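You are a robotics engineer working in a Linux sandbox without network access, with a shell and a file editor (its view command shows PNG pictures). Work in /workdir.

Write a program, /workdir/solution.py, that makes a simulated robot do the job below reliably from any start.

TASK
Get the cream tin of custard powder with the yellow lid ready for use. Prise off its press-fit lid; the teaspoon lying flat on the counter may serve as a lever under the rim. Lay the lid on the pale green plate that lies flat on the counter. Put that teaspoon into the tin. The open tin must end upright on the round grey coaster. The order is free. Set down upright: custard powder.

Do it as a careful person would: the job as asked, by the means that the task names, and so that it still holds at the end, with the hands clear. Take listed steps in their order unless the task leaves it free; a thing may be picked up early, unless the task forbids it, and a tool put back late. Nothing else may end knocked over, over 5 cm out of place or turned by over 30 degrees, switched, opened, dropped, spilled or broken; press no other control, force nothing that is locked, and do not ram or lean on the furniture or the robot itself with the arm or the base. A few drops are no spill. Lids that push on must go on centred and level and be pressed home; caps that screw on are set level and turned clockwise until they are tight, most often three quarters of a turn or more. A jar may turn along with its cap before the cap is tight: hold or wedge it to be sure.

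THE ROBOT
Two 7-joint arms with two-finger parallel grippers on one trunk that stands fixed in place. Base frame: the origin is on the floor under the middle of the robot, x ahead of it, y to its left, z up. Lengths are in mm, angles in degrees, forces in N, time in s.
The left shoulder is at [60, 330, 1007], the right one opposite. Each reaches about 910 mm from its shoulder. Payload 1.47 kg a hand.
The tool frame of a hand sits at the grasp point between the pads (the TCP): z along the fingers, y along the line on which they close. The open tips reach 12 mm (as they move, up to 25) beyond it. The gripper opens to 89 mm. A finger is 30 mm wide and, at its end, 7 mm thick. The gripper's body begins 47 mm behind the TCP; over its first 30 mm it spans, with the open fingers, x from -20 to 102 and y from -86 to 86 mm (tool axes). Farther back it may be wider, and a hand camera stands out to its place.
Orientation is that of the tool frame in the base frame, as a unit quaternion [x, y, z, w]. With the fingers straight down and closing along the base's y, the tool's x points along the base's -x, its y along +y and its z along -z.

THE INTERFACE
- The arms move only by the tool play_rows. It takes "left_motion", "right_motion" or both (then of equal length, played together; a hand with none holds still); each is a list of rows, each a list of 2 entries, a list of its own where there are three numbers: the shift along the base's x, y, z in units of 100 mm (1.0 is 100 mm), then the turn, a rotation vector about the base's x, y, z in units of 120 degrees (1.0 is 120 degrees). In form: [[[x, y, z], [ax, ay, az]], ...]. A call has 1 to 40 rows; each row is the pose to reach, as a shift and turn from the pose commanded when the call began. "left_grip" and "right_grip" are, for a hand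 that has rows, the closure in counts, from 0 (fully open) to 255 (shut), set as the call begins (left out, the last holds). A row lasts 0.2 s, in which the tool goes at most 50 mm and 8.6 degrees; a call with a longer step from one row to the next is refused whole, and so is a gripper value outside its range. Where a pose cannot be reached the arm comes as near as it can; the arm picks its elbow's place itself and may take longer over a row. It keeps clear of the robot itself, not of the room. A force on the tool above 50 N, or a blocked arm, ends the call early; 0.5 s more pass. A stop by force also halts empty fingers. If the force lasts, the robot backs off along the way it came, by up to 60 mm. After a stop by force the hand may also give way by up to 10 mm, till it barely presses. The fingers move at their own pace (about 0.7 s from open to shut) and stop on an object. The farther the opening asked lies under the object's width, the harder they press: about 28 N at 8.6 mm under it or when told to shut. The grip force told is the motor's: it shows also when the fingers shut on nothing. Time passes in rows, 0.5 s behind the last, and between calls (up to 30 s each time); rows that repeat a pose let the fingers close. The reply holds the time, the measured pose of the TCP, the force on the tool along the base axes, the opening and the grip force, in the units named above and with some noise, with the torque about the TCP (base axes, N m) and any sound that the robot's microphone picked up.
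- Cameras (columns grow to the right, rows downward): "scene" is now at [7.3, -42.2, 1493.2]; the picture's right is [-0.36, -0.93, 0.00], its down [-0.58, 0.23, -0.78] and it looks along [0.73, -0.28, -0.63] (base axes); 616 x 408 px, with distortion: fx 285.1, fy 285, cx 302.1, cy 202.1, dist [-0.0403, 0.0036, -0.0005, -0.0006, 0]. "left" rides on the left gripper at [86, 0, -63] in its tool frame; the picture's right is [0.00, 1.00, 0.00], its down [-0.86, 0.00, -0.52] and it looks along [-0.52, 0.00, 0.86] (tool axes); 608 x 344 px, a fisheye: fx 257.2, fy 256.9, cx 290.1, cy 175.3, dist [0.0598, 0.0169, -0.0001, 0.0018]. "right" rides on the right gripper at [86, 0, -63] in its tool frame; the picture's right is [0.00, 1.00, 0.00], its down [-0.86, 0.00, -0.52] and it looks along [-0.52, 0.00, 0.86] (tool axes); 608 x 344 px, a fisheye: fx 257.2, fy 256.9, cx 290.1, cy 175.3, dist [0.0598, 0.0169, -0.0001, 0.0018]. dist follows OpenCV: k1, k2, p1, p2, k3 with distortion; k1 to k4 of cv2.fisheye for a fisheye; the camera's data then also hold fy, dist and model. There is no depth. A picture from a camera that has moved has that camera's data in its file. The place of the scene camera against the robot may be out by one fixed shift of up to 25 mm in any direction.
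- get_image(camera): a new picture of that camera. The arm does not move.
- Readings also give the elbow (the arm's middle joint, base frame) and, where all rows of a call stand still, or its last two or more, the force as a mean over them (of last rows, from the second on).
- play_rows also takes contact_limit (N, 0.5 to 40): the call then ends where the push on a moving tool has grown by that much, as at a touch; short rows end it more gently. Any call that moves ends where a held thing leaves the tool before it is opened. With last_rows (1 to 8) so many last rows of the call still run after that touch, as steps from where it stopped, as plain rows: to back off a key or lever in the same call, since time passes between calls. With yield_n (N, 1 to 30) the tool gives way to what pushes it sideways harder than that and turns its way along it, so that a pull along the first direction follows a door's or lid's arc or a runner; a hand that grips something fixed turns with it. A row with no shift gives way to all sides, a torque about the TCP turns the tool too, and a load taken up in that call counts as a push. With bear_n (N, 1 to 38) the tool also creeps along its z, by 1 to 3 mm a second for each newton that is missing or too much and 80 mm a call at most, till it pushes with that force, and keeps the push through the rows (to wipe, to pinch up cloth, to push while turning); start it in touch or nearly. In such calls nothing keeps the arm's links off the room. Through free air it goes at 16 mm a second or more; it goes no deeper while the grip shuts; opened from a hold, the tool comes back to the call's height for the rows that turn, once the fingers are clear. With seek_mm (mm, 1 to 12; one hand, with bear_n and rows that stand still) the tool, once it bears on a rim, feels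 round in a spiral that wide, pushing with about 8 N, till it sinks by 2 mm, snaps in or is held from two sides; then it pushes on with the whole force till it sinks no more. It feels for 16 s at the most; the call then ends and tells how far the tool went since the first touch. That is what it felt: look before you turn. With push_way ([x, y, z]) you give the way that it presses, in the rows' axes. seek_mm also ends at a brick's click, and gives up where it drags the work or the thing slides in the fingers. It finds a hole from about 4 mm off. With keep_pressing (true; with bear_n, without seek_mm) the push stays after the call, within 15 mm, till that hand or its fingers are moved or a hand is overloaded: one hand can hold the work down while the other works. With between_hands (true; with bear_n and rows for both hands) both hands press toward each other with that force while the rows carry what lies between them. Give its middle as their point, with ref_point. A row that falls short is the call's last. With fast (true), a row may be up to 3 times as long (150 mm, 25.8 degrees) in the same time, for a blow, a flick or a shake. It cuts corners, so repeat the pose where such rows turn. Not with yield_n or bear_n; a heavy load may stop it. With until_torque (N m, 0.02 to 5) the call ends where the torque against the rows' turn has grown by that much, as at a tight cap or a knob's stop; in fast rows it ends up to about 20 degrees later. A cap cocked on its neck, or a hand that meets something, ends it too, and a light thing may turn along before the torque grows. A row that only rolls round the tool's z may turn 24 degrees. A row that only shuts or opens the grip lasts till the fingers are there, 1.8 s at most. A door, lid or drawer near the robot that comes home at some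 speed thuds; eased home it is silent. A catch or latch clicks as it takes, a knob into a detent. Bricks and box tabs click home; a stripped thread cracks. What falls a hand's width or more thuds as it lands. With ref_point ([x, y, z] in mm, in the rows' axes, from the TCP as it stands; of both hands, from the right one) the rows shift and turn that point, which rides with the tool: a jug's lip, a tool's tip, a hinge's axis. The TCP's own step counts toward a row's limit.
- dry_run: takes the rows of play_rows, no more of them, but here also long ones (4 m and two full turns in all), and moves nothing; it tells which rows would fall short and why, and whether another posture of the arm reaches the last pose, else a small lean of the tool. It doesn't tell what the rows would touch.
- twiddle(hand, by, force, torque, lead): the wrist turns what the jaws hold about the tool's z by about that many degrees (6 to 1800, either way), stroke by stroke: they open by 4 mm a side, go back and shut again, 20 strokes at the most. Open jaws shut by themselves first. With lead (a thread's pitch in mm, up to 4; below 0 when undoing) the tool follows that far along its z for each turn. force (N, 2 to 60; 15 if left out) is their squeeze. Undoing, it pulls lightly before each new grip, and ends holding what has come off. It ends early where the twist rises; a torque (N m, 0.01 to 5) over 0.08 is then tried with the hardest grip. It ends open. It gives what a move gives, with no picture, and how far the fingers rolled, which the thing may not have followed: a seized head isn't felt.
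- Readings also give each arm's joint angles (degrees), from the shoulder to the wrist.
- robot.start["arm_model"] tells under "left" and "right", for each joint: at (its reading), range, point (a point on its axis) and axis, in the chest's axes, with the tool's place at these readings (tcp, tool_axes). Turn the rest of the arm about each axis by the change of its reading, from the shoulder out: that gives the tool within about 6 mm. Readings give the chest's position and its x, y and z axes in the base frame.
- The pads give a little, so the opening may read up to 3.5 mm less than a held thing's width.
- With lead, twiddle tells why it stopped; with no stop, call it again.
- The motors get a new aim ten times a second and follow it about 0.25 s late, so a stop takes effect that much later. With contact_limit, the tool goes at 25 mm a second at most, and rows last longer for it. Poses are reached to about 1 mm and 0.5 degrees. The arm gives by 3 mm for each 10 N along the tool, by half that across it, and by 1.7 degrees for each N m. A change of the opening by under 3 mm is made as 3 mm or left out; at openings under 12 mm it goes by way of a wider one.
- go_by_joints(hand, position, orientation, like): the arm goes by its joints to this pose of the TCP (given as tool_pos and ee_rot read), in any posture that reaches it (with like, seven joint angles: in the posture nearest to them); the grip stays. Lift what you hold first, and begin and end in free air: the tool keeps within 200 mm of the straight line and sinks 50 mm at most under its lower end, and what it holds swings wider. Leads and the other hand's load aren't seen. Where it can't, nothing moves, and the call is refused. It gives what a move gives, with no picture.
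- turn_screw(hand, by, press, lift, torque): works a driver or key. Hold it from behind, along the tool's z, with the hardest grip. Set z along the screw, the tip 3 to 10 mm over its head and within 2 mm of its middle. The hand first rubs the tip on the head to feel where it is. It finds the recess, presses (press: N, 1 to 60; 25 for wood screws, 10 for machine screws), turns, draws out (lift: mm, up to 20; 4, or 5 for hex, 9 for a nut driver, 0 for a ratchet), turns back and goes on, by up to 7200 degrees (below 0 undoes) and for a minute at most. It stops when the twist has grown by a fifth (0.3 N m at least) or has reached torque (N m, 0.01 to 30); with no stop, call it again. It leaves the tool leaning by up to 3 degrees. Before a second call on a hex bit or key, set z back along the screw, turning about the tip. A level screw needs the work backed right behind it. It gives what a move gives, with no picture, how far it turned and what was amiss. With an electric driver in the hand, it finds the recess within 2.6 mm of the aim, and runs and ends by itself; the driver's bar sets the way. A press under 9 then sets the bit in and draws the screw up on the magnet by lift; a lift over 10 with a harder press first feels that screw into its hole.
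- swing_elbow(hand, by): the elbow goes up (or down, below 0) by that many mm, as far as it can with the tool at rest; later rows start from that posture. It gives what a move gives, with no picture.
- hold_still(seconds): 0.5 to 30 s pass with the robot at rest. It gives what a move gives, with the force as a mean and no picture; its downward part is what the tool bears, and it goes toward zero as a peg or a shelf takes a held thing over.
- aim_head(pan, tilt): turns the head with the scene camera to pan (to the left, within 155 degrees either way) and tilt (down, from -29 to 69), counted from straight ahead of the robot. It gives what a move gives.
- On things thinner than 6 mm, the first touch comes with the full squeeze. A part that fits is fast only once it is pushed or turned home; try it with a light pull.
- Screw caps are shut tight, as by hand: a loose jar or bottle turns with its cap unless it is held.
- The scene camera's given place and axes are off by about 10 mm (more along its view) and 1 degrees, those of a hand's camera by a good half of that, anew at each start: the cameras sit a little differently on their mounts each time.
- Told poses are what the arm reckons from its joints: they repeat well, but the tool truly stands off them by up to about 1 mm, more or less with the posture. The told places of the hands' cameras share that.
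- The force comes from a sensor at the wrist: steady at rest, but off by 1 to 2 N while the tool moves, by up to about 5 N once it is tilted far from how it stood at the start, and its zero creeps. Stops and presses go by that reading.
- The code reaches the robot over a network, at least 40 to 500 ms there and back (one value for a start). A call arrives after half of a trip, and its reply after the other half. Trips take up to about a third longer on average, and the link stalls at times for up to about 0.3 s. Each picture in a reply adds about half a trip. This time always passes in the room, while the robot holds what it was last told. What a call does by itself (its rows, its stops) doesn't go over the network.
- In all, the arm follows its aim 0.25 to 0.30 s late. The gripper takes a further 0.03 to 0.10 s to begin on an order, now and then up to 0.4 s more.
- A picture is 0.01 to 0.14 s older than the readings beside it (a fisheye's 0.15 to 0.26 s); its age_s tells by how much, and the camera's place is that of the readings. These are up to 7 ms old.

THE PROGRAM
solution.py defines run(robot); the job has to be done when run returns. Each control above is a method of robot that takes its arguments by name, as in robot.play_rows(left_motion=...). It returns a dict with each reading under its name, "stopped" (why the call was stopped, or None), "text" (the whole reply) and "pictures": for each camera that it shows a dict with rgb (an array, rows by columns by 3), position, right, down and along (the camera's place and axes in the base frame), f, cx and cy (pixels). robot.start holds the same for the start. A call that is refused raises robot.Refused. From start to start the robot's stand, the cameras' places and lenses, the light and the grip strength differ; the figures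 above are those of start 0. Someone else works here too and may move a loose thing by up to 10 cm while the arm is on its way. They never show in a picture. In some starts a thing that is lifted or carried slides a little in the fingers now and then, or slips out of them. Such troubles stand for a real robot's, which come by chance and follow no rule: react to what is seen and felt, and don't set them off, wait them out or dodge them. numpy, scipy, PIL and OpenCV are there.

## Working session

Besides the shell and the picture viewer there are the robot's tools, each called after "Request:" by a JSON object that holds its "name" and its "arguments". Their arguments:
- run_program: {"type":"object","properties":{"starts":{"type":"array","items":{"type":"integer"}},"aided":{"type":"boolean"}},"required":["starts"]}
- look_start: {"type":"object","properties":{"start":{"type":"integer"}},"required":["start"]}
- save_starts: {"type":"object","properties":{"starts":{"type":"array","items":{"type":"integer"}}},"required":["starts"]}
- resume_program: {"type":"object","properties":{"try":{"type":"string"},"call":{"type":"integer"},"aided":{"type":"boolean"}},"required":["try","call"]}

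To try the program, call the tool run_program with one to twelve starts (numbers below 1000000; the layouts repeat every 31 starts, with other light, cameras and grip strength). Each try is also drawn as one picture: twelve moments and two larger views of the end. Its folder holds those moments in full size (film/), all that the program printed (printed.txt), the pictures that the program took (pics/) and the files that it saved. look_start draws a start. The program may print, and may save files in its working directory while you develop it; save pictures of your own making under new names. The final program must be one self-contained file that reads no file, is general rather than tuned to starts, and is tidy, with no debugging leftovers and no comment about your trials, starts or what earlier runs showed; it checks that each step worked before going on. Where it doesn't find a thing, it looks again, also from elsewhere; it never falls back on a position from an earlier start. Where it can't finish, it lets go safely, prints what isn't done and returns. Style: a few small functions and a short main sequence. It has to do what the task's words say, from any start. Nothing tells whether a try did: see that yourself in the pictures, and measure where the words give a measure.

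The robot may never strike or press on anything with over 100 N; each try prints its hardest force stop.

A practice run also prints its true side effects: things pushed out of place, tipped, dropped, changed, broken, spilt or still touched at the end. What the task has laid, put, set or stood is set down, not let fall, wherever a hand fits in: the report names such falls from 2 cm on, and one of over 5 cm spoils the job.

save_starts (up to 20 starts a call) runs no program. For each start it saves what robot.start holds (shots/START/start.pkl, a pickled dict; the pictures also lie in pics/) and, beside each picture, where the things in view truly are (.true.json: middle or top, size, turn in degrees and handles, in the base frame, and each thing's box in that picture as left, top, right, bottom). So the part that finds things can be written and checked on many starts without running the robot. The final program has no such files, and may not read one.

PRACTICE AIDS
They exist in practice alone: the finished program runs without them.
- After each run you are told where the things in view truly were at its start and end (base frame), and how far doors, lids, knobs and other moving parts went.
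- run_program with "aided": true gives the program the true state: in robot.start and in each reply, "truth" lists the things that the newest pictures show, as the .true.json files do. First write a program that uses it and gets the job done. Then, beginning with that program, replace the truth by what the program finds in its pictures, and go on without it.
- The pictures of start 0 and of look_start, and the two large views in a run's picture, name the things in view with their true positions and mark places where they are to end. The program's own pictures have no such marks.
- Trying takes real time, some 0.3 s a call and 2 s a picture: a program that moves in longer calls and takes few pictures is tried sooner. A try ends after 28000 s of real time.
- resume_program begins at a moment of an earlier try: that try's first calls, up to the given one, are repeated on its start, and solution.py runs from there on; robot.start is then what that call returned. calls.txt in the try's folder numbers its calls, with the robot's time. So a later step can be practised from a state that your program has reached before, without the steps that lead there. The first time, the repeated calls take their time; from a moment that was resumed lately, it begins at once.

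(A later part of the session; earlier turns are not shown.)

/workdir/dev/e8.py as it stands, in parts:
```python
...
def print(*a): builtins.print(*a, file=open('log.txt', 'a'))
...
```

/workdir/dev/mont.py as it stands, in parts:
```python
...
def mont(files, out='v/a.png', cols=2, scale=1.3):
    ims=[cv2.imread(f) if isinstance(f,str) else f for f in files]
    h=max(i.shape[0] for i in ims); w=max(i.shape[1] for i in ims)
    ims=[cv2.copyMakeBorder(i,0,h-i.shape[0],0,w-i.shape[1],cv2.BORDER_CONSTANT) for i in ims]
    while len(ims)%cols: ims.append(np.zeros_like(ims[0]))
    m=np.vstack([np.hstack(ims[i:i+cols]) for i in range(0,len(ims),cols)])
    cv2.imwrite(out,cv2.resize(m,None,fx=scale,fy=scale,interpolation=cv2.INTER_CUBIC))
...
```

```bash
cd /workdir; ls; ls dev runs; cat dev/e8.py; cat dev/vis.py
```

```text
dev
pics
runs
shots
solution.py
start0
v
dev:
cam.py
e1.py
e2.py
e3.py
e4.py
e5.py
e6.py
e7.py
e8.py
kin.py
lib.py
mont.py
t1.py
t2.py
vis.py

runs:
003_start0
004_start0
005_start0
006_start0
007_start0
008_start0
009_start1
009_start2
010_start10
010_start3
010_start4
010_start5
010_start6
010_start7
010_start8
010_start9
011_start0
011_start11
import pickle, builtins
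import numpy as np
from scipy.spatial.transform import Rotation
def print(*a): builtins.print(*a, file=open('log.txt', 'a'))
UP = np.array([0, 0, 1.])
LOWEST_YAW = {'left': 140, 'right': -165}
def heading(yaw): return np.array([np.cos(np.radians(yaw)), np.sin(np.radians(yaw)), 0.])
def attitude(yaw, tilt): return Rotation.from_euler('ZYX', [yaw, -tilt, 180], degrees=True)
class Trouble(Exception): pass
class Rig:
    def __init__(s, robot): s.robot, s.now, s.K, s.n = robot, robot.start, {}, 0; s.held = set()
    def pose(s, hand):
        turn = Rotation.from_quat(s.now[hand + '_ee_rot']); _, y, z = turn.as_matrix().T
        yaw = (np.degrees(np.arctan2(y[0], -y[1])) - LOWEST_YAW[hand]) % 360 + LOWEST_YAW[hand]
        return np.array(s.now[hand + '_tool_pos']), yaw, np.degrees(np.arctan2(z @ heading(yaw), -z[2]))
    def go(s, hand, place=None, yaw=None, tilt=None, step=40, grip=None, hold=1, **options):
        p, y, t = s.pose(hand)
        start = np.r_[p, y, t]; goal = np.r_[p if place is None else place, y if yaw is None else yaw, t if tilt is None else tilt]
        d = goal - start
        n = int(max(np.linalg.norm(d[:3]) / step, np.hypot(*d[3:]) / 7.5)) + 1
        path = [start + d * k / n for k in range(1, n + 1)] + [goal] * hold
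        if grip is not None: options[hand + '_grip'] = grip
        for i in range(0, len(path), 22):
            p = np.array(s.now[hand + '_tool_pos']); back = Rotation.from_quat(s.now[hand + '_ee_rot']).inv()
            rows = [[list((q[:3] - p) / 100), list((attitude(*q[3:]) * back).as_rotvec(degrees=True) / 120)] for q in path[i:i + 22]]
            s.now = s.robot.play_rows(**{hand + '_motion': rows}, **options)
            if s.now['stopped']: return s.now['stopped']
        if np.linalg.norm(s.pose(hand)[0] - goal[:3]) > 6: print('SHORT', hand, goal.round(), s.pose(hand), s.now[hand + '_joint angles'])
    def log(s, tag, h):
        n = s.now; print(tag, h[0], n['t'], n[h+'_tool_pos'], 'F', n[h+'_wrist_force'], 'op', n[h+'_opening'], 'gf', n[h+'_grip_force'], 'q', [round(v) for v in n[h+'_joint angles']], (n['stopped'] or '')[29:60], n.get('heard', ''))
    def see(s, cam, tag):
        r = s.robot.get_image(camera=cam); s.n += 1
        pickle.dump({**s.now, **r}, open(f'p_{tag}.pkl', 'wb'))
        for k, n in dict(tin='custard powder tin', lid='lid', plate='side plate', co='slate coaster', sp='teaspoon').items():
            for t in r['truth']:
                if t['name'] == n:
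                    c = np.array(t['centre'])
                    if k in s.K and np.linalg.norm(c[:2] - s.K[k][:2]) > 8 and k not in s.held: print('MOVED', k, s.K[k], c, t['yaw'], tag)
                    s.K[k] = c; s.K[k + '_t'] = t
        for k in s.held:
            t = s.K[k + '_t']; h = 'left' if k == 'lid' else 'right'
            print('  in hand', tag, k, (Rotation.from_quat(s.now[h + '_ee_rot']).inv().apply(s.K[k] - s.now[h + '_tool_pos'])).round(), t['yaw'], t['tilt'], t['foot_top_z'], s.now[h + '_opening'], s.now[h + '_wrist_force'][2])
def over(rig, hand, k, yaw, height, tag, back=55):
    for i in range(3):
        c = rig.K[k].copy()
        rig.go(hand, np.r_[c[:2], height] - back * heading(yaw), yaw, 31, hold=2); rig.see(hand, tag + ('' if i == 0 else '_%d' % i))
        if np.linalg.norm(rig.K[k] - c) < 3: break
def side_yaw(c): return np.degrees(np.arctan2(c[1] + 330, c[0] - 60)) + 40
def run(robot):
    g = Rig(robot); K = g.K
    g.go('right', [380, -380, 1160], 180, 0)
    for i, (p, y, t) in enumerate((([450,40,1150],180,0), ([430,70,1130],270,35), ([440,40,1150],360,0), ([430,-30,1130],450,35))):
        g.go('left', p, y, t, hold=2); g.see('left', 'cl%d' % i); g.log('c', 'left')
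    over(g, 'left', 'plate', 360, 1110, 'oplate')
    g.go('left', [380, 230, 1150], 270, 30)
    for i, (p, y, t) in enumerate((([450,-300,1140],180,0), ([440,-350,1120],90,35), ([440,-300,1140],0,0), ([440,-250,1120],-90,35))):
        g.go('right', p, y, t, hold=2); g.see('right', 'cr%d' % i); g.log('c', 'right')
    over(g, 'right', 'co', 0, 1100, 'oco')
    for i in range(3):
        A = side_yaw(K['tin']); over(g, 'right', 'tin', A, 1120, 'otin%d' % i); tin = K['tin'].copy()
        g.go('right', tin - 85 * heading(A) + 110 * UP, A, 90); g.log('pre', 'right')
        g.go('right', tin - 85 * heading(A) + 7 * UP, hold=2); g.see('right', 'stand%d' % i)
        if np.linalg.norm(K['tin'] - tin) < 3: break
        g.go('right', tin - 85 * heading(A) + 130 * UP)
    g.go('right', tin - 5 * heading(A) + 7 * UP, step=20); g.log('in', 'right')
    g.go('right', grip=255, hold=4); g.log('grip', 'right'); g.see('right', 't2'); tin = K['tin'].copy()
    at = np.array([tin[0], tin[1], 1045])
    g.go('left', at + [0, 40, 70], 270, 30); g.go('left', at + 30 * UP, hold=2); g.log('b', 'left'); g.see('left', 'l1')
    g.go('left', at, 270, 30, step=10, contact_limit=5); g.log('b', 'left'); g.see('left', 'l2')
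    g.go('left', grip=255, hold=4); g.log('grip', 'left'); g.held = {'lid'}
    F = []
    for i in range(12):
        n = g.now = robot.play_rows(left_motion=[[[0, 0, .025], [0, -0.4 / 120, 0]]] * 2); F.append((n['left_wrist_force'][2], n['left_wrist_torque'][1], n['left_opening']))
        if 'pop' in n['text'] or n['stopped']: break
    print('PULL', F, n['stopped'], repr(n.get('heard')))
    g.go('left', at + 35 * UP, 270, 30, step=8, hold=2); g.see('left', 'l4')
    g.go('left', at + [0, 100, 35], step=25, hold=2); g.see('left', 'l5')
    for i in range(3):
        plate = K['plate'].copy()
        g.go('left', [plate[0], plate[1], 1000], step=25, hold=2); g.see('left', 'l6')
        if np.linalg.norm(K['plate'] - plate) < 3: break
    g.go('left', [plate[0], plate[1], 960], step=20); g.go('left', [plate[0], plate[1], 930], step=3, contact_limit=3); g.log('down', 'left'); g.see('left', 'l7')
    g.go('left', grip=0, hold=3); g.held = set(); K.pop('lid')
    g.go('left', g.pose('left')[0] + 100 * UP); over(g, 'left', 'plate', 270, 1090, 'l9'); g.go('left', [380, 230, 1150])
    g.see('right', 'r4'); g.held = {'tin'}
    p0 = g.pose('right')[0] + 22 * UP
    g.go('right', p0, A, 90, step=5, hold=3); g.see('right', 'r5')
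    co = K['co'].copy(); B = side_yaw(co); p1 = np.r_[co[:2], p0[2]] - 5 * heading(B)
    for i in (1, 2, 3):
        g.go('right', p0 + (p1 - p0) * i / 3, A + (B - A) * i / 3, 90, step=20, hold=2); g.see('right', 'r6_%d' % i)
    g.go('right', p1 - 30 * UP, step=3, contact_limit=4); g.log('down', 'right')
    g.go('right', grip=0, hold=3); g.held = set(); K['tin'] = K['co']
    g.go('right', p1 - 85 * heading(B) - 10 * UP, hold=2); g.see('right', 'r8')
    g.go('right', p1 - 85 * heading(B) + 120 * UP, hold=2); g.see('right', 'r9')
    over(g, 'right', 'tin', B, 1120, 'omouth'); over(g, 'right', 'tin', 0, 1120, 'omouth2', back=130)
    for k in range(3):
        g.held = set()
        over(g, 'right', 'sp', -90, 1110, 's0_%d' % k); g.log('sp', 'right')
        for i in range(3):
            sp = K['sp'].copy(); yaw = np.clip(K['sp_t']['yaw'], -130, 185)
            gp = np.array([sp[0], sp[1], 915]) - 52 * heading(yaw)
            g.go('right', gp + 100 * UP, yaw, 31, grip=160, hold=2); g.see('right', 's1_%d' % k)
            g.go('right', gp + 45 * UP, yaw, 31, hold=2); g.see('right', 's2_%d' % k)
            if np.linalg.norm(K['sp'] - sp) < 3: break
        g.go('right', gp + 20 * UP, step=2, contact_limit=3); g.log('touch', 'right')
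        g.go('right', grip=255, hold=4); g.held = {'sp'}
        g.go('right', gp + 55 * UP, step=8, hold=2); g.see('right', 's4_%d' % k)
        if g.now['right_opening'] < 5: g.log('LOST', 'right'); g.go('right', gp + 180 * UP, grip=0); K.pop('sp'); g.held = set(); g.see('right', 'lost%d' % k); continue
        tin = K['tin']; u = heading(-100)
        g.go('right', gp + 280 * UP, -100, -44, step=20, hold=2); g.see('right', 's5_%d' % k); g.log('up', 'right')
        if g.now['right_opening'] > 5: g.go('right', np.r_[tin[:2], 1195] + 50 * u + [-45, 0, 0], step=25, hold=2); g.see('right', 's6_%d' % k); g.log('over', 'right')
        if g.now['right_opening'] < 5: g.log('LOST', 'right'); g.go('right', [440, -250, 1180], -90, 31, grip=0); K.pop('sp'); g.held = set(); g.see('right', 'lost%d' % k); continue
        top = np.r_[K['tin'][:2], 1195] + 6 * u
        g.go('right', top, step=20, hold=2); g.see('right', 's7')
        g.go('right', top - 60 * UP, step=20, hold=2); g.see('right', 's8')
        g.go('right', top - 115 * UP, step=20); g.go('right', top - 160 * UP, step=2, contact_limit=2); g.log('in', 'right'); g.see('right', 's9')
        g.go('right', grip=190, hold=3); g.see('right', 's10'); g.held = set(); K.pop('sp')
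        g.go('right', g.pose('right')[0] + 70 * UP + 50 * u, step=15); g.go('right', grip=0)
        over(g, 'right', 'tin', -90, 1130, 'send'); over(g, 'right', 'tin', 0, 1130, 'send2', back=130); print('END', K['sp_t'], K['tin'] - K['co'])
        break
import cv2
import numpy as np
from scipy.optimize import least_squares
from scipy.spatial.transform import Rotation

class View:
    """One picture of a hand camera, with the camera's mounting error taken out."""
    ANGLES = np.linspace(0, 1.45, 600)

    def __init__(self, picture, mount=np.zeros(6)):
        self.picture = picture
        axes = np.c_[picture["right"], picture["down"], picture["along"]]
        self.place = picture["position"] + axes @ mount[:3]
        self.axes = axes @ Rotation.from_rotvec(mount[3:], degrees=True).as_matrix()
        self.focal = np.array([picture["f"], picture["fy"]])
        self.centre = np.array([picture["cx"], picture["cy"]])
        self.radii = self.ANGLES * np.polyval([*picture["dist"][::-1], 1], self.ANGLES ** 2)

    def pixels(self, points):
        local = (points - self.place) @ self.axes
        off = np.maximum(np.linalg.norm(local[..., :2], axis=-1), 1e-6)
        radius = np.interp(np.arctan2(off, local[..., 2]), self.ANGLES, self.radii)
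        return local[..., :2] * (radius / off)[..., None] * self.focal + self.centre

    def points(self, pixels, z):
        flat = (pixels - self.centre) / self.focal
        radius = np.maximum(np.linalg.norm(flat, axis=-1), 1e-6)
        angle = np.interp(radius, self.radii, self.ANGLES)
        rays = np.c_[flat * (np.sin(angle) / radius)[:, None], np.cos(angle)] @ self.axes.T
        return self.place + rays * ((z - self.place[2]) / rays[:, 2])[:, None]

    def sample(self, image, points):
        at = self.pixels(points).astype(np.float32)
        return cv2.remap(image, at[..., 0], at[..., 1], cv2.INTER_LINEAR, borderValue=(np.nan,) * 4)

def grid(low, high, z, step):
    x, y = np.meshgrid(np.arange(low[0], high[0], step), np.arange(low[1], high[1], step), indexing="ij")
    return np.dstack([x, y, np.full(x.shape, float(z))])

def texture(view, plane):
    grey = np.log(view.picture["rgb"].astype(np.float32).mean(2) + 10)
    flat = view.sample(grey, plane)
    known = np.isfinite(flat)
    flat = np.where(known, flat, np.nanmean(flat))
    return np.where(known, cv2.GaussianBlur(flat, (0, 0), 1) - cv2.GaussianBlur(flat, (0, 0), 4), 0)

def matches(one, two, plane, half=12, reach=16):
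    a, b = texture(one, plane), texture(two, plane)
    step = plane[1, 0, 0] - plane[0, 0, 0]
    wide = half + reach
    pairs = []
    for i in range(wide, a.shape[0] - wide, half + 4):
        for j in range(wide, a.shape[1] - wide, half + 4):
            patch = a[i - half:i + half + 1, j - half:j + half + 1]
            if not patch.all(): continue
            fit = cv2.matchTemplate(b[i - wide:i + wide + 1, j - wide:j + wide + 1], patch, cv2.TM_CCOEFF_NORMED)
            k, m = np.unravel_index(fit.argmax(), fit.shape)
            if fit[k, m] > 0.7 and 0 < min(k, m) and max(k, m) < 2 * reach:
                shift = [k - reach + peak(fit[k - 1:k + 2, m]), m - reach + peak(fit[k, m - 1:m + 2]), 0]
                pairs.append((plane[i, j], plane[i, j] + step * np.array(shift)))
    pairs = np.array(pairs).reshape(-1, 2, 3)
    return one.pixels(pairs[:, 0]), two.pixels(pairs[:, 1])

def peak(v):
    return 0.5 * (v[0] - v[2]) / min(v[0] - 2 * v[1] + v[2], -1e-9)

def calibrate(pictures, low, high, z0=915.):
    guess = np.r_[np.zeros(6), z0]
    for reach in (16, 4):
        views = [View(p, guess[:6]) for p in pictures]
        plane = grid(low, high, guess[6], 1.5)
        pairs = [(i, j, *matches(views[i], views[j], plane, reach=reach)) for j in range(len(views)) for i in range(j)]
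        def misfit(v):
            views = [View(p, v[:6]) for p in pictures]
            return np.concatenate([(views[i].points(a, v[6]) - views[j].points(b, v[6]))[:, :2].ravel() for i, j, a, b in pairs])
        for loss, scale in (("soft_l1", 1.0), ("cauchy", 0.4)):
            fit = least_squares(misfit, guess, loss=loss, f_scale=scale)
            guess = fit.x
    return guess, [len(p[2]) for p in pairs], np.median(np.abs(fit.fun))
```

```bash
cd /workdir; cat dev/lib.py; cat dev/e6.py; cat dev/t1.py dev/t2.py dev/mont.py dev/cam.py dev/kin.py
```

```text
import pickle
import numpy as np, cv2
from scipy.spatial.transform import Rotation as Rot

class Rig:
    def __init__(s, robot):
        s.robot = robot; s.now = robot.start; s.n = 0
    def pose(s, h):
        return np.array(s.now[h+'_tool_pos'], float), Rot.from_quat(s.now[h+'_ee_rot'])
    def truth(s, name):
        for t in s.now.get('truth') or []:
            if t['name'] == name: return t
    def log(s, tag, hands=('left','right')):
        n = s.now
        for h in hands:
            print(tag, h[0], 't', n['t'], n[h+'_tool_pos'], 'F', n[h+'_wrist_force'], 'T', n[h+'_wrist_torque'], 'op', n[h+'_opening'], 'gf', n[h+'_grip_force'], 'q', [round(v) for v in n[h+'_joint angles']], (n['stopped'] or '')[29:60], n.get('heard', ''))
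    def move(s, h, pos=None, rot=None, grip=None, step=40., turn=7., hold=0, **kw):
        p0, r0 = s.pose(h)
        d = np.zeros(3) if pos is None else np.array(pos, float) - p0
        w = np.zeros(3) if rot is None else np.degrees((rot * r0.inv()).as_rotvec())
        return s.shift(h, d, w, grip, step, turn, hold, **kw)
    def shift(s, h, d=(0,0,0), w=(0,0,0), grip=None, step=40., turn=7., hold=0, **kw):
        d = np.array(d, float); w = np.array(w, float)
        n = int(min(40-hold, max(1, np.ceil(np.linalg.norm(d)/step), np.ceil(np.linalg.norm(w)/turn))))
        rows = [[list(d*k/n/100), list(w*k/n/120)] for k in list(range(1, n+1)) + [n]*hold]
        a = {h+'_motion': rows}
        if grip is not None: a[h+'_grip'] = int(grip)
        s.now = s.robot.play_rows(**a, **kw)
        return s.now
    def joints(s, h, pos, rot, **kw):
        s.now = s.robot.go_by_joints(hand=h, position=[float(v) for v in pos], orientation=[float(v) for v in rot.as_quat()], **kw)
        return s.now
    def pic(s, cam, tag=None):
        s.now = {**s.now, **s.robot.get_image(camera=cam)}
        p = s.now['pictures'][cam]
        if tag:
            pickle.dump(s.now, open(f'p_{tag}.pkl', 'wb'))
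            cv2.imwrite(f'p_{tag}.png', p['rgb'][..., ::-1])
        return p

def frame(z, x):
    z = np.array(z, float); z /= np.linalg.norm(z)
    x = np.array(x, float); x -= z*(x@z); x /= np.linalg.norm(x)
    return Rot.from_matrix(np.c_[x, np.cross(z, x), z])
DOWN = frame([0,0,-1], [-1,0,0])
def hdir(a): return np.array([np.cos(np.radians(a)), np.sin(np.radians(a)), 0.])
Z = np.array([0,0,1.])
def lean(yaw, tilt):
    """tool x toward yaw; fingers lean toward yaw by tilt (camera high)"""
    u = hdir(yaw); t = np.radians(tilt)
    return frame(np.sin(t)*u - np.cos(t)*Z, np.cos(t)*u + np.sin(t)*Z)
def tr(g, *names):
    for n in names:
        t = g.truth(n)
        print('   truth', n, t and (t['centre'], t['yaw'], t['tilt'], t['foot_top_z']))
import builtins
def print(*a): builtins.print(*a, file=open('log.txt', 'a'))
NAMES = dict(tin='custard powder tin', lid='lid', plate='side plate', co='slate coaster', sp='teaspoon')
def run(robot):
    g = Rig(robot); K = {}
    def see(cam=None, tag=None):
        if cam: g.pic(cam, tag)
        for k, n in NAMES.items():
            t = g.truth(n)
            if t:
                c = np.array(t['centre'])
                if k in K and np.linalg.norm(c[:2]-K[k][:2]) > 8 and k not in carried: print('MOVED', k, K[k], c, t['yaw'], 'seen at', tag, g.now['t'])
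                K[k] = c; K[k+'_t'] = t
    def st(k): t = K[k+'_t']; return t['centre'], t['yaw'], t['tilt'], t['foot_top_z']
    carried = set()
    see()
    g.move('left', [380, 200, 1180], DOWN)
    for i, (p, r) in enumerate((([400,-300,1130], lean(180,0)), ([400,-300,1100], lean(200,25)), ([430,-250,1100], lean(270,35)), ([430,-220,1130], lean(270,0)))):
        g.move('right', p, r, hold=2); see('right', 'cr%d' % i)
    g.move('right', [400,-330,1130], lean(190,0)); home = g.now['right_joint angles']
    for i, (p, r) in enumerate((([400,100,1150], lean(180,0)), ([400,100,1120], lean(200,25)), ([430,130,1150], lean(270,0)), ([430,50,1130], lean(270,35)))):
        g.move('left', p, r, hold=2); see('left', 'cl%d' % i)
    see('scene', 'sc0')
    A = 70; R = lean(A, 90)
    g.joints('right', K['tin'] - 130*hdir(A) + [0,0,130], R, like=[-8, 5, 6, 140, 92, 85, -140]); g.log('pre', ['right']); see('right', 't0')
    for i in range(3):
        tin = K['tin'].copy()
        g.move('right', tin - 80*hdir(A) + [0,0,7], R, hold=2); see('right', 't1%d' % i)
        if np.linalg.norm(K['tin']-tin) < 3: break
    g.move('right', tin - 5*hdir(A) + [0,0,7], R, hold=2, step=20)
    g.shift('right', grip=255, hold=4); g.log('grip', ['right']); see('right', 't2'); tin = K['tin'].copy()
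    RL = lean(A+180, 30)
    at = np.array([tin[0], tin[1], 1045])
    g.move('left', at + [0,0,70] + 30*hdir(A), RL)
    g.move('left', at + [0,0,30], RL, hold=2); g.log('b', ['left']); see('left', 'l1')
    g.move('left', at, RL, hold=2, step=10, contact_limit=5); g.log('b', ['left']); see('left', 'l2')
    g.shift('left', grip=255, hold=4); g.log('grip', ['left'])
    carried.add('lid')
    F = []
    for i in range(25):
        n = g.shift('left', [0,0,2], hold=1); F.append((n['left_wrist_force'][2], n['left_opening']))
        if 'pop' in n['text'] or n['stopped']: break
    print('PULL', F, n['stopped'], n.get('heard')); see('right', 'r3'); print(st('lid'), st('tin'))
    g.shift('left', [0,0,30], step=8, hold=2); g.log('up', ['left']); see('left', 'l4'); print(st('lid'))
    for i in range(3):
        plate = K['plate'].copy()
        g.move('left', [plate[0], plate[1], 1080], RL, hold=2, step=25); g.log('pl', ['left']); see('left', 'l5')
        g.move('left', [plate[0], plate[1], 975], RL, hold=2, step=25); g.log('pl', ['left']); see('left', 'l6'); print(st('lid'))
        if np.linalg.norm(K['plate']-plate) < 3: break
    g.shift('left', [0,0,-45], step=3, contact_limit=3); g.log('down', ['left']); see('left'); print(st('lid'))
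    g.shift('left', grip=0, hold=3)
    g.shift('left', [0,0,150], hold=2); see('left', 'l9'); print(st('lid'))
    carried.add('tin'); f0 = g.now['right_wrist_force'][2]
    g.shift('right', [0,0,25], step=5, hold=3); g.log('lift %.1f' % f0, ['right']); see('right', 'r5'); print(st('tin'))
    see('scene', 'sc1')
    B = 35; co = K['co'].copy()
    g.move('right', np.array([co[0], co[1], 1010]) - 5*hdir(B), lean(B, 90), step=20, hold=2); g.log('co', ['right']); see('scene', 'sc2'); see('right', 'r7'); print(st('tin'))
    co = K['co'].copy()
    g.move('right', np.array([co[0], co[1], 1010]) - 5*hdir(B), lean(B, 90), step=20, hold=2)
    g.shift('right', [0,0,-30], step=3, contact_limit=4); g.log('down', ['right'])
    g.shift('right', grip=0, hold=3)
    g.shift('right', -90*hdir(B), hold=2); see('right', 'r8'); print(st('tin'))
    g.shift('right', [0,0,120], hold=2); see('right', 'r9'); see('scene', 'sc3')
    g.joints('right', [380,-330,1150], lean(190,0), like=home); g.log('home', ['right']); see('right', 'h')
    for k in range(3):
        carried.discard('sp')
        RS = lean(270, 35)
        g.move('right', [K['sp'][0], K['sp'][1]+50, 1090], RS, hold=2); g.log('sp', ['right']); see('right', 's0_%d' % k)
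        for i in range(3):
            sp = K['sp'].copy(); yaw = K['sp_t']['yaw']; RS = lean(yaw, 35)
            gp = np.array([sp[0], sp[1], 915]) - 54*hdir(yaw)
            g.move('right', gp + [0,0,50], RS, grip=160, hold=2); see('right', 's1_%d' % k)
            if np.linalg.norm(K['sp']-sp) < 3: break
        g.shift('right', [0,0,-30], step=2, contact_limit=3); g.log('touch', ['right'])
        g.shift('right', grip=255, hold=4); carried.add('sp')
        g.shift('right', [0,0,50], step=10, hold=2); g.log('lift', ['right']); see('right', 's4_%d' % k); print(st('sp'))
        if g.now['right_opening'] < 5: g.shift('right', [0,0,100], grip=0); continue
        tin = K['tin']; C = 10; lean_ = 15
        RI = lean(C+180, -(90-35-lean_))
        g.shift('right', [0,0,110], step=20); g.log('up', ['right'])
        g.move('right', np.array([tin[0]-30, tin[1]+40, 1200]), RI, step=20, turn=5, hold=2); g.log('over', ['right']); see('right', 's5_%d' % k); print(st('sp'))
        if g.now['right_opening'] < 5: g.shift('right', grip=0); continue
        g.move('right', np.array([tin[0], tin[1], 1200]) - 4*hdir(C), RI, hold=2); see('right', 's6'); see('scene', 'sc4')
        g.shift('right', [0,0,-115], step=20, hold=2); see('right', 's7'); print(st('sp'))
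        g.shift('right', [0,0,-45], step=2, contact_limit=2); g.log('in', ['right']); see('right', 's8'); print(st('sp'))
        g.shift('right', grip=190, hold=3); see('right', 's9'); print(st('sp'), st('tin'))
        g.shift('right', np.array([0,0,70]) - 30*hdir(C), step=15)
        g.move('right', np.array([tin[0]-30, tin[1], 1130]), lean(180, 10), grip=0, hold=2); see('right', 's10'); see('scene', 'sc5'); print(st('sp'), st('tin'))
        break
import sys, pickle, glob, time; sys.path.insert(0,'dev')
from vis import *
np.set_printoptions(precision=2, suppress=True, linewidth=150)
for d in sorted(glob.glob('runs/009*')+glob.glob('runs/010*')):
    for h,lo,hi in (('left',(290,-300),(680,300)),('right',(290,-600),(680,0))):
        P=[pickle.load(open(f'{d}/p_c{h[0]}{i}.pkl','rb'))['pictures'][h] for i in range(4)]
        t=time.time(); print(d[5:],h[0],*calibrate(P,lo,hi),round(time.time()-t,1))
import sys, pickle, glob, time; sys.path.insert(0,'dev')
from vis import *; from mont import mont
out=[]
for d,n in (('010_start3','cr0'),('010_start4','cr0'),('010_start8','cl0'),('010_start9','cl3')):
    h='left' if n[1]=='l' else 'right'
    p=pickle.load(open(f'runs/{d}/p_{n}.pkl','rb'))['pictures'][h]; v=View(p)
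    G=grid((280,-500 if h=='right' else -300),(680,100 if h=='right' else 300),918,1.3)
    rgb=cv2.GaussianBlur(p['rgb'].astype(np.float32),(0,0),0.8)
    o=v.sample(rgb,G)[::-1,::-1]; L=np.log(o+12)
    a=L[...,0]-L[...,1]; b=L[...,1]-L[...,2]
    print(np.nanmedian(a),np.nanmedian(b))
    g=lambda x,lo,hi: cv2.applyColorMap(np.clip(np.nan_to_num((x-lo)/(hi-lo))*255,0,255).astype(np.uint8),cv2.COLORMAP_TURBO)
    out+=[np.nan_to_num(o)[...,::-1].astype(np.uint8),g(a,-.1,.3),g(b,-.1,.9)]
mont(out,'v/a.png',3,1)
import sys, cv2, numpy as np
def mont(files, out='v/a.png', cols=2, scale=1.3):
    ims=[cv2.imread(f) if isinstance(f,str) else f for f in files]
    h=max(i.shape[0] for i in ims); w=max(i.shape[1] for i in ims)
    ims=[cv2.copyMakeBorder(i,0,h-i.shape[0],0,w-i.shape[1],cv2.BORDER_CONSTANT) for i in ims]
    while len(ims)%cols: ims.append(np.zeros_like(ims[0]))
    m=np.vstack([np.hstack(ims[i:i+cols]) for i in range(0,len(ims),cols)])
    cv2.imwrite(out,cv2.resize(m,None,fx=scale,fy=scale,interpolation=cv2.INTER_CUBIC))
if __name__=='__main__':
    mont(sys.argv[3:],cols=int(sys.argv[1]),scale=float(sys.argv[2]))
import numpy as np, cv2
def project(pic, pts):
    d = np.asarray(pts, float) - pic['position']
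    x, y, z = d @ pic['right'], d @ pic['down'], d @ pic['along']
    k = pic['dist']
    if pic['model'] == 'fisheye':
        r = np.maximum(np.hypot(x, y), 1e-9); th = np.arctan2(r, z)
        s = th * (1 + k[0]*th**2 + k[1]*th**4 + k[2]*th**6 + k[3]*th**8) / r
        u, v = x*s, y*s
    else:
        z = np.maximum(z, 1e-3); a, b = x/z, y/z; r2 = a*a+b*b
        s = 1 + k[0]*r2 + k[1]*r2**2 + k[4]*r2**3
        u = a*s + 2*k[2]*a*b + k[3]*(r2+2*a*a); v = b*s + k[2]*(r2+2*b*b) + 2*k[3]*a*b
    return np.stack([pic['f']*u + pic['cx'], pic['fy']*v + pic['cy']], -1)
def ring(c, r, z, n=90):
    a = np.linspace(0, 2*np.pi, n, endpoint=False)
    return np.c_[c[0]+r*np.cos(a), c[1]+r*np.sin(a), np.full(n, z)]
import pickle, numpy as np
from scipy.spatial.transform import Rotation as Rot
M = pickle.load(open('/workdir/shots/0/start.pkl','rb'))['arm_model']
def fk(h, q):
    m = M[h]; R = np.eye(3); t = np.zeros(3); pts = []
    for p, a, d in zip(m['point'], m['axis'], np.array(q) - m['at']):
        p = np.array(p); pts.append(R@p + t)
        Q = Rot.from_rotvec(np.radians(d)*np.array(a)).as_matrix()
        t = t + R@(p - Q@p); R = R@Q
    pts.append(R@np.array(m['tcp']) + t)
    return np.array(pts) + [0,0,1007], R@np.array(m['tool_axes']).T
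```

View /workdir/start0/pics/000_scene.png

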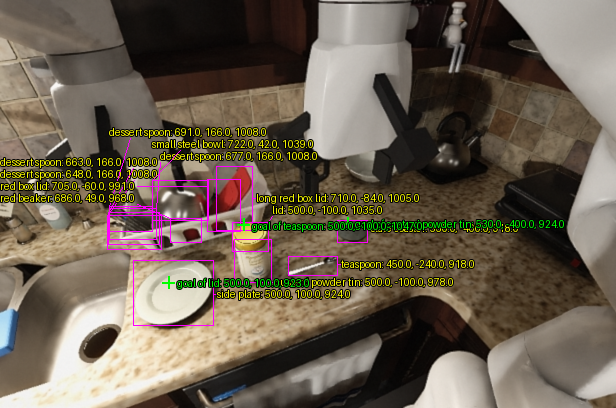

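```bash
cd /workdir; ls runs/011_start0 runs/010_start5; cat runs/011_start11/log.txt | cut -c1-220 | head -40; python3 - <<'E'
import pickle,json
for s in range(0,31,1):
    d=pickle.load(open(f'shots/{s}/start.pkl','rb'))
    print(s,d['left_tool_pos'],d['right_tool_pos'],[round(v) for v in d['right_joint angles']],d['chest position'], d['head pan, tilt'])
E
```

```text
runs/010_start5:
calls.txt
film
film.png
log.txt
p_cl0.pkl
p_cl0.png
p_cl1.pkl
p_cl1.png
p_cl2.pkl
p_cl2.png
p_cl3.pkl
p_cl3.png
p_cr0.pkl
p_cr0.png
p_cr1.pkl
p_cr1.png
p_cr2.pkl
p_cr2.png
p_cr3.pkl
p_cr3.png
p_h.pkl
p_h.png
p_l1.pkl
p_l1.png
p_l2.pkl
p_l2.png
p_l4.pkl
p_l4.png
p_l5.pkl
p_l5.png
p_l6.pkl
p_l6.png
p_l9.pkl
p_l9.png
p_r3.pkl
p_r3.png
p_r5.pkl
p_r5.png
p_r7.pkl
p_r7.png
p_r8.pkl
p_r8.png
p_r9.pkl
p_r9.png
p_s0_0.pkl
p_s0_0.png
p_s0_1.pkl
p_s0_1.png
p_s0_2.pkl
p_s0_2.png
p_s1_0.pkl
p_s1_0.png
p_s1_1.pkl
p_s1_1.png
p_s1_2.pkl
p_s1_2.png
p_s4_0.pkl
p_s4_0.png
p_s4_1.pkl
p_s4_1.png
p_s4_2.pkl
p_s4_2.png
p_sc0.pkl
p_sc0.png
p_sc1.pkl
p_sc1.png
p_sc2.pkl
p_sc2.png
p_sc3.pkl
p_sc3.png
p_t0.pkl
p_t0.png
p_t10.pkl
p_t10.png
p_t2.pkl
p_t2.png
pics
printed.txt
solution.py

runs/011_start0:
calls.txt
film
film.png
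log.txt
p_cl0.pkl
p_cl1.pkl
p_cl2.pkl
p_cl3.pkl
p_cr0.pkl
p_cr1.pkl
p_cr2.pkl
p_cr3.pkl
p_l1.pkl
p_l2.pkl
p_l4.pkl
p_l5.pkl
p_l6.pkl
p_l7.pkl
p_l9.pkl
p_oco.pkl
p_omouth.pkl
p_omouth2.pkl
p_oplate.pkl
p_otin0.pkl
p_r4.pkl
p_r5.pkl
p_r6_1.pkl
p_r6_2.pkl
p_r6_3.pkl
p_r8.pkl
p_r9.pkl
p_s0_0.pkl
p_s10.pkl
p_s1_0.pkl
p_s2_0.pkl
p_s4_0.pkl
p_s5_0.pkl
p_s6_0.pkl
p_s7.pkl
p_s8.pkl
p_s9.pkl
p_send.pkl
p_send2.pkl
p_stand0.pkl
p_t2.pkl
pics
printed.txt
solution.py
c l 3.8 [450.4, 39.5, 1149.9] F [0.1, 0.0, 0.0] op 88.7 gf 0.1 q [35, 4, 2, 82, 0, 94, -143]  
c l 7.4 [429.7, 70.9, 1129.6] F [0.2, -0.1, 0.0] op 88.7 gf 0.1 q [25, -18, -4, 117, 34, 70, -78]  
c l 11.2 [440.0, 40.1, 1150.4] F [0.2, -0.1, -0.1] op 88.7 gf 0.1 q [14, 3, 24, 83, -1, 94, 38]  
c l 14.7 [429.5, -26.5, 1129.4] F [-0.3, 0.0, 0.0] op 88.7 gf 0.1 q [57, 44, -4, 28, -25, 132, 127]  
c r 23.1 [450.2, -300.0, 1140.2] F [0.0, 0.0, 0.0] op 88.7 gf 0.1 q [76, -30, -51, 103, -23, 97, -153]  
c r 26.8 [440.0, -349.8, 1120.7] F [0.2, -0.1, 2.4] op 88.7 gf 0.1 q [51, -29, -57, 111, 10, 88, -93]  
c r 30.4 [440.3, -300.2, 1139.2] F [0.3, 0.1, -0.1] op 88.7 gf 0.1 q [18, -18, -11, 106, -3, 91, 7]  
c r 34.1 [440.1, -250.0, 1120.7] F [-1.0, 0.1, -2.3] op 88.7 gf 0.0 q [4, -7, 25, 103, -28, 100, 118]  
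pre r 43.3 [474.7, -130.8, 1087.3] F [-2.0, 0.3, 4.7] op 88.7 gf 0.2 q [90, -82, -74, 152, 18, 9, -89]  
in r 45.5 [475.9, -122.7, 1027.2] F [-1.9, 0.1, 4.5] op 88.7 gf 0.1 q [92, -84, -83, 154, 14, 7, -96] : the arm was blocked (forearm  
grip r 47.1 [475.9, -122.6, 1026.9] F [-1.8, 0.2, 4.6] op 0.0 gf 22.4 q [92, -84, -83, 154, 14, 7, -96]  
b l 52.3 [500.3, -49.0, 1075.9] F [0.1, 0.3, 0.1] op 88.7 gf 0.0 q [142, -37, -89, 100, -20, 58, -38]  
b l 54.4 [499.9, -50.8, 1044.5] F [0.1, 0.0, 0.1] op 88.7 gf 0.0 q [142, -38, -91, 104, -21, 53, -38]  
grip l 56.2 [499.8, -50.8, 1045.2] F [-0.1, 0.0, 2.7] op 85.7 gf 27.8 q [142, -38, -91, 103, -21, 54, -38]  
PULL [(-2.5, -0.01, 85.7), (-2.5, -0.02, 85.7), (-2.4, -0.03, 85.7), (-2.6, 0.01, 85.7), (-2.7, 0.03, 85.7), (-2.7, 0.0, 85.7), (-2.4, 0.01, 85.7), (-2.5, -0.01, 85.7), (-2.4, 0.02, 85.7), (-2.1, 0.02, 85.7), (-2.4, 0.01
  in hand l4 lid [-6.  1.  8.] -90.0 0 [1061.0, 1079.0] 85.7 -2.5
MOVED tin [ 500.  -50. 1013.] [ 500.   51. 1013.] -90.0 l5
  in hand l5 lid [-6.  0.  8.] -90.0 0 [1061.0, 1079.0] 85.7 -2.2
SHORT left [ 500.  150. 1000.  270.   30.] (array([ 501.7,  153.2, 1008.1]), np.float64(270.0), np.float64(30.822784895220632)) [103.5, -50.0, -75.8, 121.2, -24.5, 59.3, -52.6]
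MOVED tin [ 500.   51. 1013.] [501. 119. 989.] -91.0 l6
  in hand l6 lid [  3.  -0. -21.] -91.0 48 [990.0, 1066.0] 84.7 11.7
down l 76.1 [502.1, 149.8, 960.0] F [-0.5, 0.5, 0.5] op 84.7 gf 25.3 q [104, -52, -82, 126, -27, 51, -54]  the force on the tool changed  
MOVED tin [501. 119. 989.] [502.  93. 970.] -97.0 l7
MOVED plate [501. 149. 925.] [502.  94. 924.] -90.0 l7
  in hand l7 lid [ 12.   0. -17.] -97.0 79 [936.0, 1025.0] 84.7 0.5
  in hand r5 tin [-85. -41. 217.] -113.0 85 [918.0, 1010.0] 0.0 4.7
  in hand r6_1 tin [-84. -92. 246.] -113.0 85 [918.0, 1010.0] 0.0 4.4
  in hand r6_2 tin [ -83. -149.  267.] -113.0 85 [918.0, 1010.0] 0.0 3.9
  in hand r6_3 tin [ -81. -233.  278.] -113.0 85 [918.0, 1010.0] 0.0 3.5
down r 90.9 [510.5, -280.1, 1044.2] F [-2.0, 1.2, 3.5] op 0.0 gf 22.5 q [69, -85, -80, 157, 13, 5, -93] : the arm was blocked; the comm 
MOVED tin [ 530. -350.  918.] [502.  97. 964.] -113.0 r8
sp r 105.2 [449.6, -134.9, 1109.6] F [-0.8, 0.1, -1.8] op 88.7 gf 0.1 q [17, 8, 26, 87, -27, 107, 130]  
touch r 111.2 [450.1, -137.7, 943.8] F [-1.0, -0.1, -1.2] op 32.5 gf 0.0 q [16, 10, 24, 110, -27, 83, 140] ): the force on the tool change 
  in hand s4_0 sp [31. -0. 50.] -90.0 0 [940.0, 946.0] 10.4 -2.3
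  in hand s5_0 sp [31.  1. 49.] -102.0 75 [1072.0, 1204.0] 10.4 2.5
up r 118.1 [449.8, -138.4, 1195.1] F [-0.3, 0.0, 2.5] op 10.4 gf 27.4 q [6, -21, -1, 113, 43, 78, 100]  
  in hand s6_0 sp [27.  0. 49.] -101.0 77 [1074.0, 1207.0] 10.1 2.7
over r 120.8 [447.7, 48.4, 1195.0] F [-0.3, 0.0, 2.7] op 10.1 gf 28.1 q [13, -11, 18, 106, 41, 59, 118]  
  in hand s7 sp [22. -0. 48.] -101.0 79 [1078.0, 1211.0] 10.1 2.6
  in hand s8 sp [21. -0. 49.] -98.0 80 [1018.0, 1152.0] 10.1 2.7
0 [389.0, 46.2, 1282.2] [251.4, -198.6, 1316.0] [57, -25, -11, 77, -6, 127, -136] [0.0, -0.1, 1007.2] [-21.1, 38.7]
1 [461.2, 41.0, 1232.1] [296.6, -255.7, 1263.1] [72, -37, -25, 92, -17, 121, -137] [0.0, 0.1, 1007.2] [-15.9, 35.7]
2 [315.6, 57.3, 1276.0] [337.4, -199.3, 1279.9] [68, -21, -27, 80, -11, 118, -142] [0.2, 0.1, 1007.0] [-16.5, 53.9]
3 [461.4, 31.8, 1232.5] [271.9, -169.5, 1299.4] [52, -22, -8, 79, -4, 122, -138] [0.2, 0.0, 1007.0] [-1.7, 37.7]
4 [316.4, 50.3, 1231.5] [312.9, -236.6, 1232.2] [66, -35, -23, 99, -14, 113, -139] [0.1, 0.0, 1006.9] [-0.1, 32.5]
5 [312.6, 71.8, 1231.9] [331.8, -208.1, 1270.8] [76, -26, -30, 84, -15, 118, -138] [-0.0, 0.1, 1006.9] [-14.4, 55.9]
6 [459.7, 51.2, 1231.8] [259.7, -188.9, 1321.5] [54, -22, -10, 74, -5, 128, -138] [-0.1, 0.0, 1006.9] [-18.3, 44.4]
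7 [458.8, 59.9, 1231.8] [331.4, -209.1, 1232.1] [71, -31, -27, 96, -14, 112, -138] [0.0, 0.0, 1007.0] [-11.6, 46.3]
8 [308.8, 87.2, 1284.9] [349.9, -175.6, 1253.0] [76, -22, -31, 86, -12, 113, -138] [-0.0, 0.1, 1007.0] [4.1, 46.8]
9 [315.2, 58.7, 1259.9] [307.1, -243.1, 1255.5] [68, -34, -24, 93, -15, 117, -139] [-0.1, 0.1, 1007.1] [-1.2, 49.4]
10 [378.3, 102.4, 1231.3] [330.7, -210.4, 1264.7] [77, -28, -30, 86, -15, 118, -137] [-0.1, -0.1, 1007.0] [-12.5, 48.8]
11 [312.4, 71.7, 1231.8] [337.0, -199.8, 1231.4] [72, -29, -28, 95, -14, 111, -138] [-0.1, -0.1, 1007.0] [-16.0, 47.4]
12 [380.2, 94.1, 1231.9] [312.1, -237.3, 1288.7] [78, -30, -29, 82, -17, 124, -137] [0.0, -0.0, 1007.1] [-11.5, 44.7]
13 [312.5, 70.3, 1254.5] [345.9, -182.8, 1257.1] [77, -23, -31, 85, -13, 114, -138] [-0.1, 0.0, 1006.9] [1.3, 49.8]
14 [381.1, 88.1, 1232.2] [343.8, -187.4, 1231.6] [71, -26, -28, 93, -13, 110, -138] [0.1, 0.1, 1007.0] [-8.3, 52.7]
15 [315.5, 56.1, 1232.8] [274.3, -165.6, 1285.8] [54, -24, -9, 84, -4, 120, -137] [-0.0, 0.1, 1007.1] [-3.2, 40.3]
16 [307.0, 92.2, 1299.4] [271.1, -171.4, 1298.8] [52, -22, -9, 80, -4, 122, -138] [-0.0, 0.1, 1007.1] [-12.9, 55.6]
17 [316.3, 49.5, 1232.0] [323.7, -220.1, 1275.5] [73, -28, -28, 84, -14, 120, -139] [0.1, 0.1, 1007.0] [-7.2, 39.9]
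18 [379.0, 98.3, 1232.1] [283.0, -149.8, 1286.7] [50, -20, -7, 81, -3, 119, -138] [0.1, 0.0, 1007.2] [-1.9, 51.5]
19 [308.3, 85.2, 1255.7] [315.3, -232.4, 1270.6] [69, -30, -25, 88, -14, 119, -140] [-0.1, 0.1, 1006.8] [3.1, 36.5]
20 [303.5, 103.2, 1267.3] [278.5, -158.9, 1282.1] [54, -23, -9, 84, -4, 118, -137] [-0.3, -0.1, 1007.0] [-5.8, 36.8]
21 [308.1, 87.4, 1253.4] [271.8, -169.6, 1297.7] [52, -22, -8, 80, -4, 122, -138] [0.0, 0.1, 1007.0] [-14.4, 53.9]
22 [302.9, 103.4, 1303.4] [259.3, -189.1, 1317.9] [54, -22, -10, 75, -5, 127, -138] [0.2, 0.1, 1006.9] [2.4, 50.3]
23 [377.6, 104.5, 1231.6] [282.2, -151.6, 1320.3] [46, -15, -5, 69, -2, 126, -139] [-0.0, -0.1, 1007.0] [-8.8, 40.2]
24 [378.8, 99.1, 1231.9] [338.6, -197.2, 1254.5] [78, -27, -31, 88, -15, 115, -137] [0.1, -0.0, 1007.0] [7.0, 37.9]
25 [313.2, 69.1, 1231.6] [326.6, -216.4, 1281.0] [74, -26, -28, 82, -14, 120, -140] [0.1, -0.1, 1006.9] [-6.6, 36.6]
26 [313.5, 67.1, 1284.3] [339.5, -195.0, 1265.9] [73, -24, -29, 84, -12, 116, -140] [-0.1, -0.1, 1006.9] [4.8, 43.2]
27 [315.0, 61.7, 1232.4] [329.9, -212.6, 1285.4] [73, -24, -29, 80, -13, 120, -140] [-0.1, 0.0, 1006.9] [-8.1, 43.5]
28 [305.7, 95.8, 1280.7] [319.3, -227.1, 1266.1] [73, -30, -27, 88, -15, 119, -138] [-0.1, 0.1, 1006.9] [-9.8, 54.4]
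29 [378.9, 98.6, 1232.1] [278.9, -157.7, 1287.0] [51, -22, -7, 82, -3, 119, -138] [0.1, 0.0, 1007.2] [6.1, 39.9]
30 [375.7, 110.8, 1232.0] [347.7, -180.8, 1231.6] [72, -25, -28, 92, -12, 110, -138] [0.2, 0.0, 1007.1] [-12.5, 55.7]
```

```bash
cd /workdir; cat > dev/show.py <<'E'
import sys, pickle, cv2; sys.path.insert(0,'/workdir/dev')
from mont import mont
def load(d,tag):
    n=pickle.load(open(f'/workdir/runs/{d}/p_{tag}.pkl','rb')); return n, list(n['pictures'].values())[0]
if __name__=='__main__':
    ims=[]
    for a in sys.argv[3:]:
        d,t=a.split(':'); im=load(d,t)[1]['rgb'][...,::-1].copy(); cv2.putText(im,a,(4,14),0,.5,(0,255,0),1); ims.append(im)
    mont(ims,'/workdir/v/a.png',int(sys.argv[1]),float(sys.argv[2]))
E
python3 dev/show.py 3 0.9 010_start3:l1 010_start8:l1 011_start11:otin0 011_start11:oplate 011_start11:oco 011_start11:s0_0 011_start0:s1_0 011_start0:s2_0 009_start2:s10 010_start5:l9 010_start5:r9 009_start1:s6
```

```text
(no output)
```

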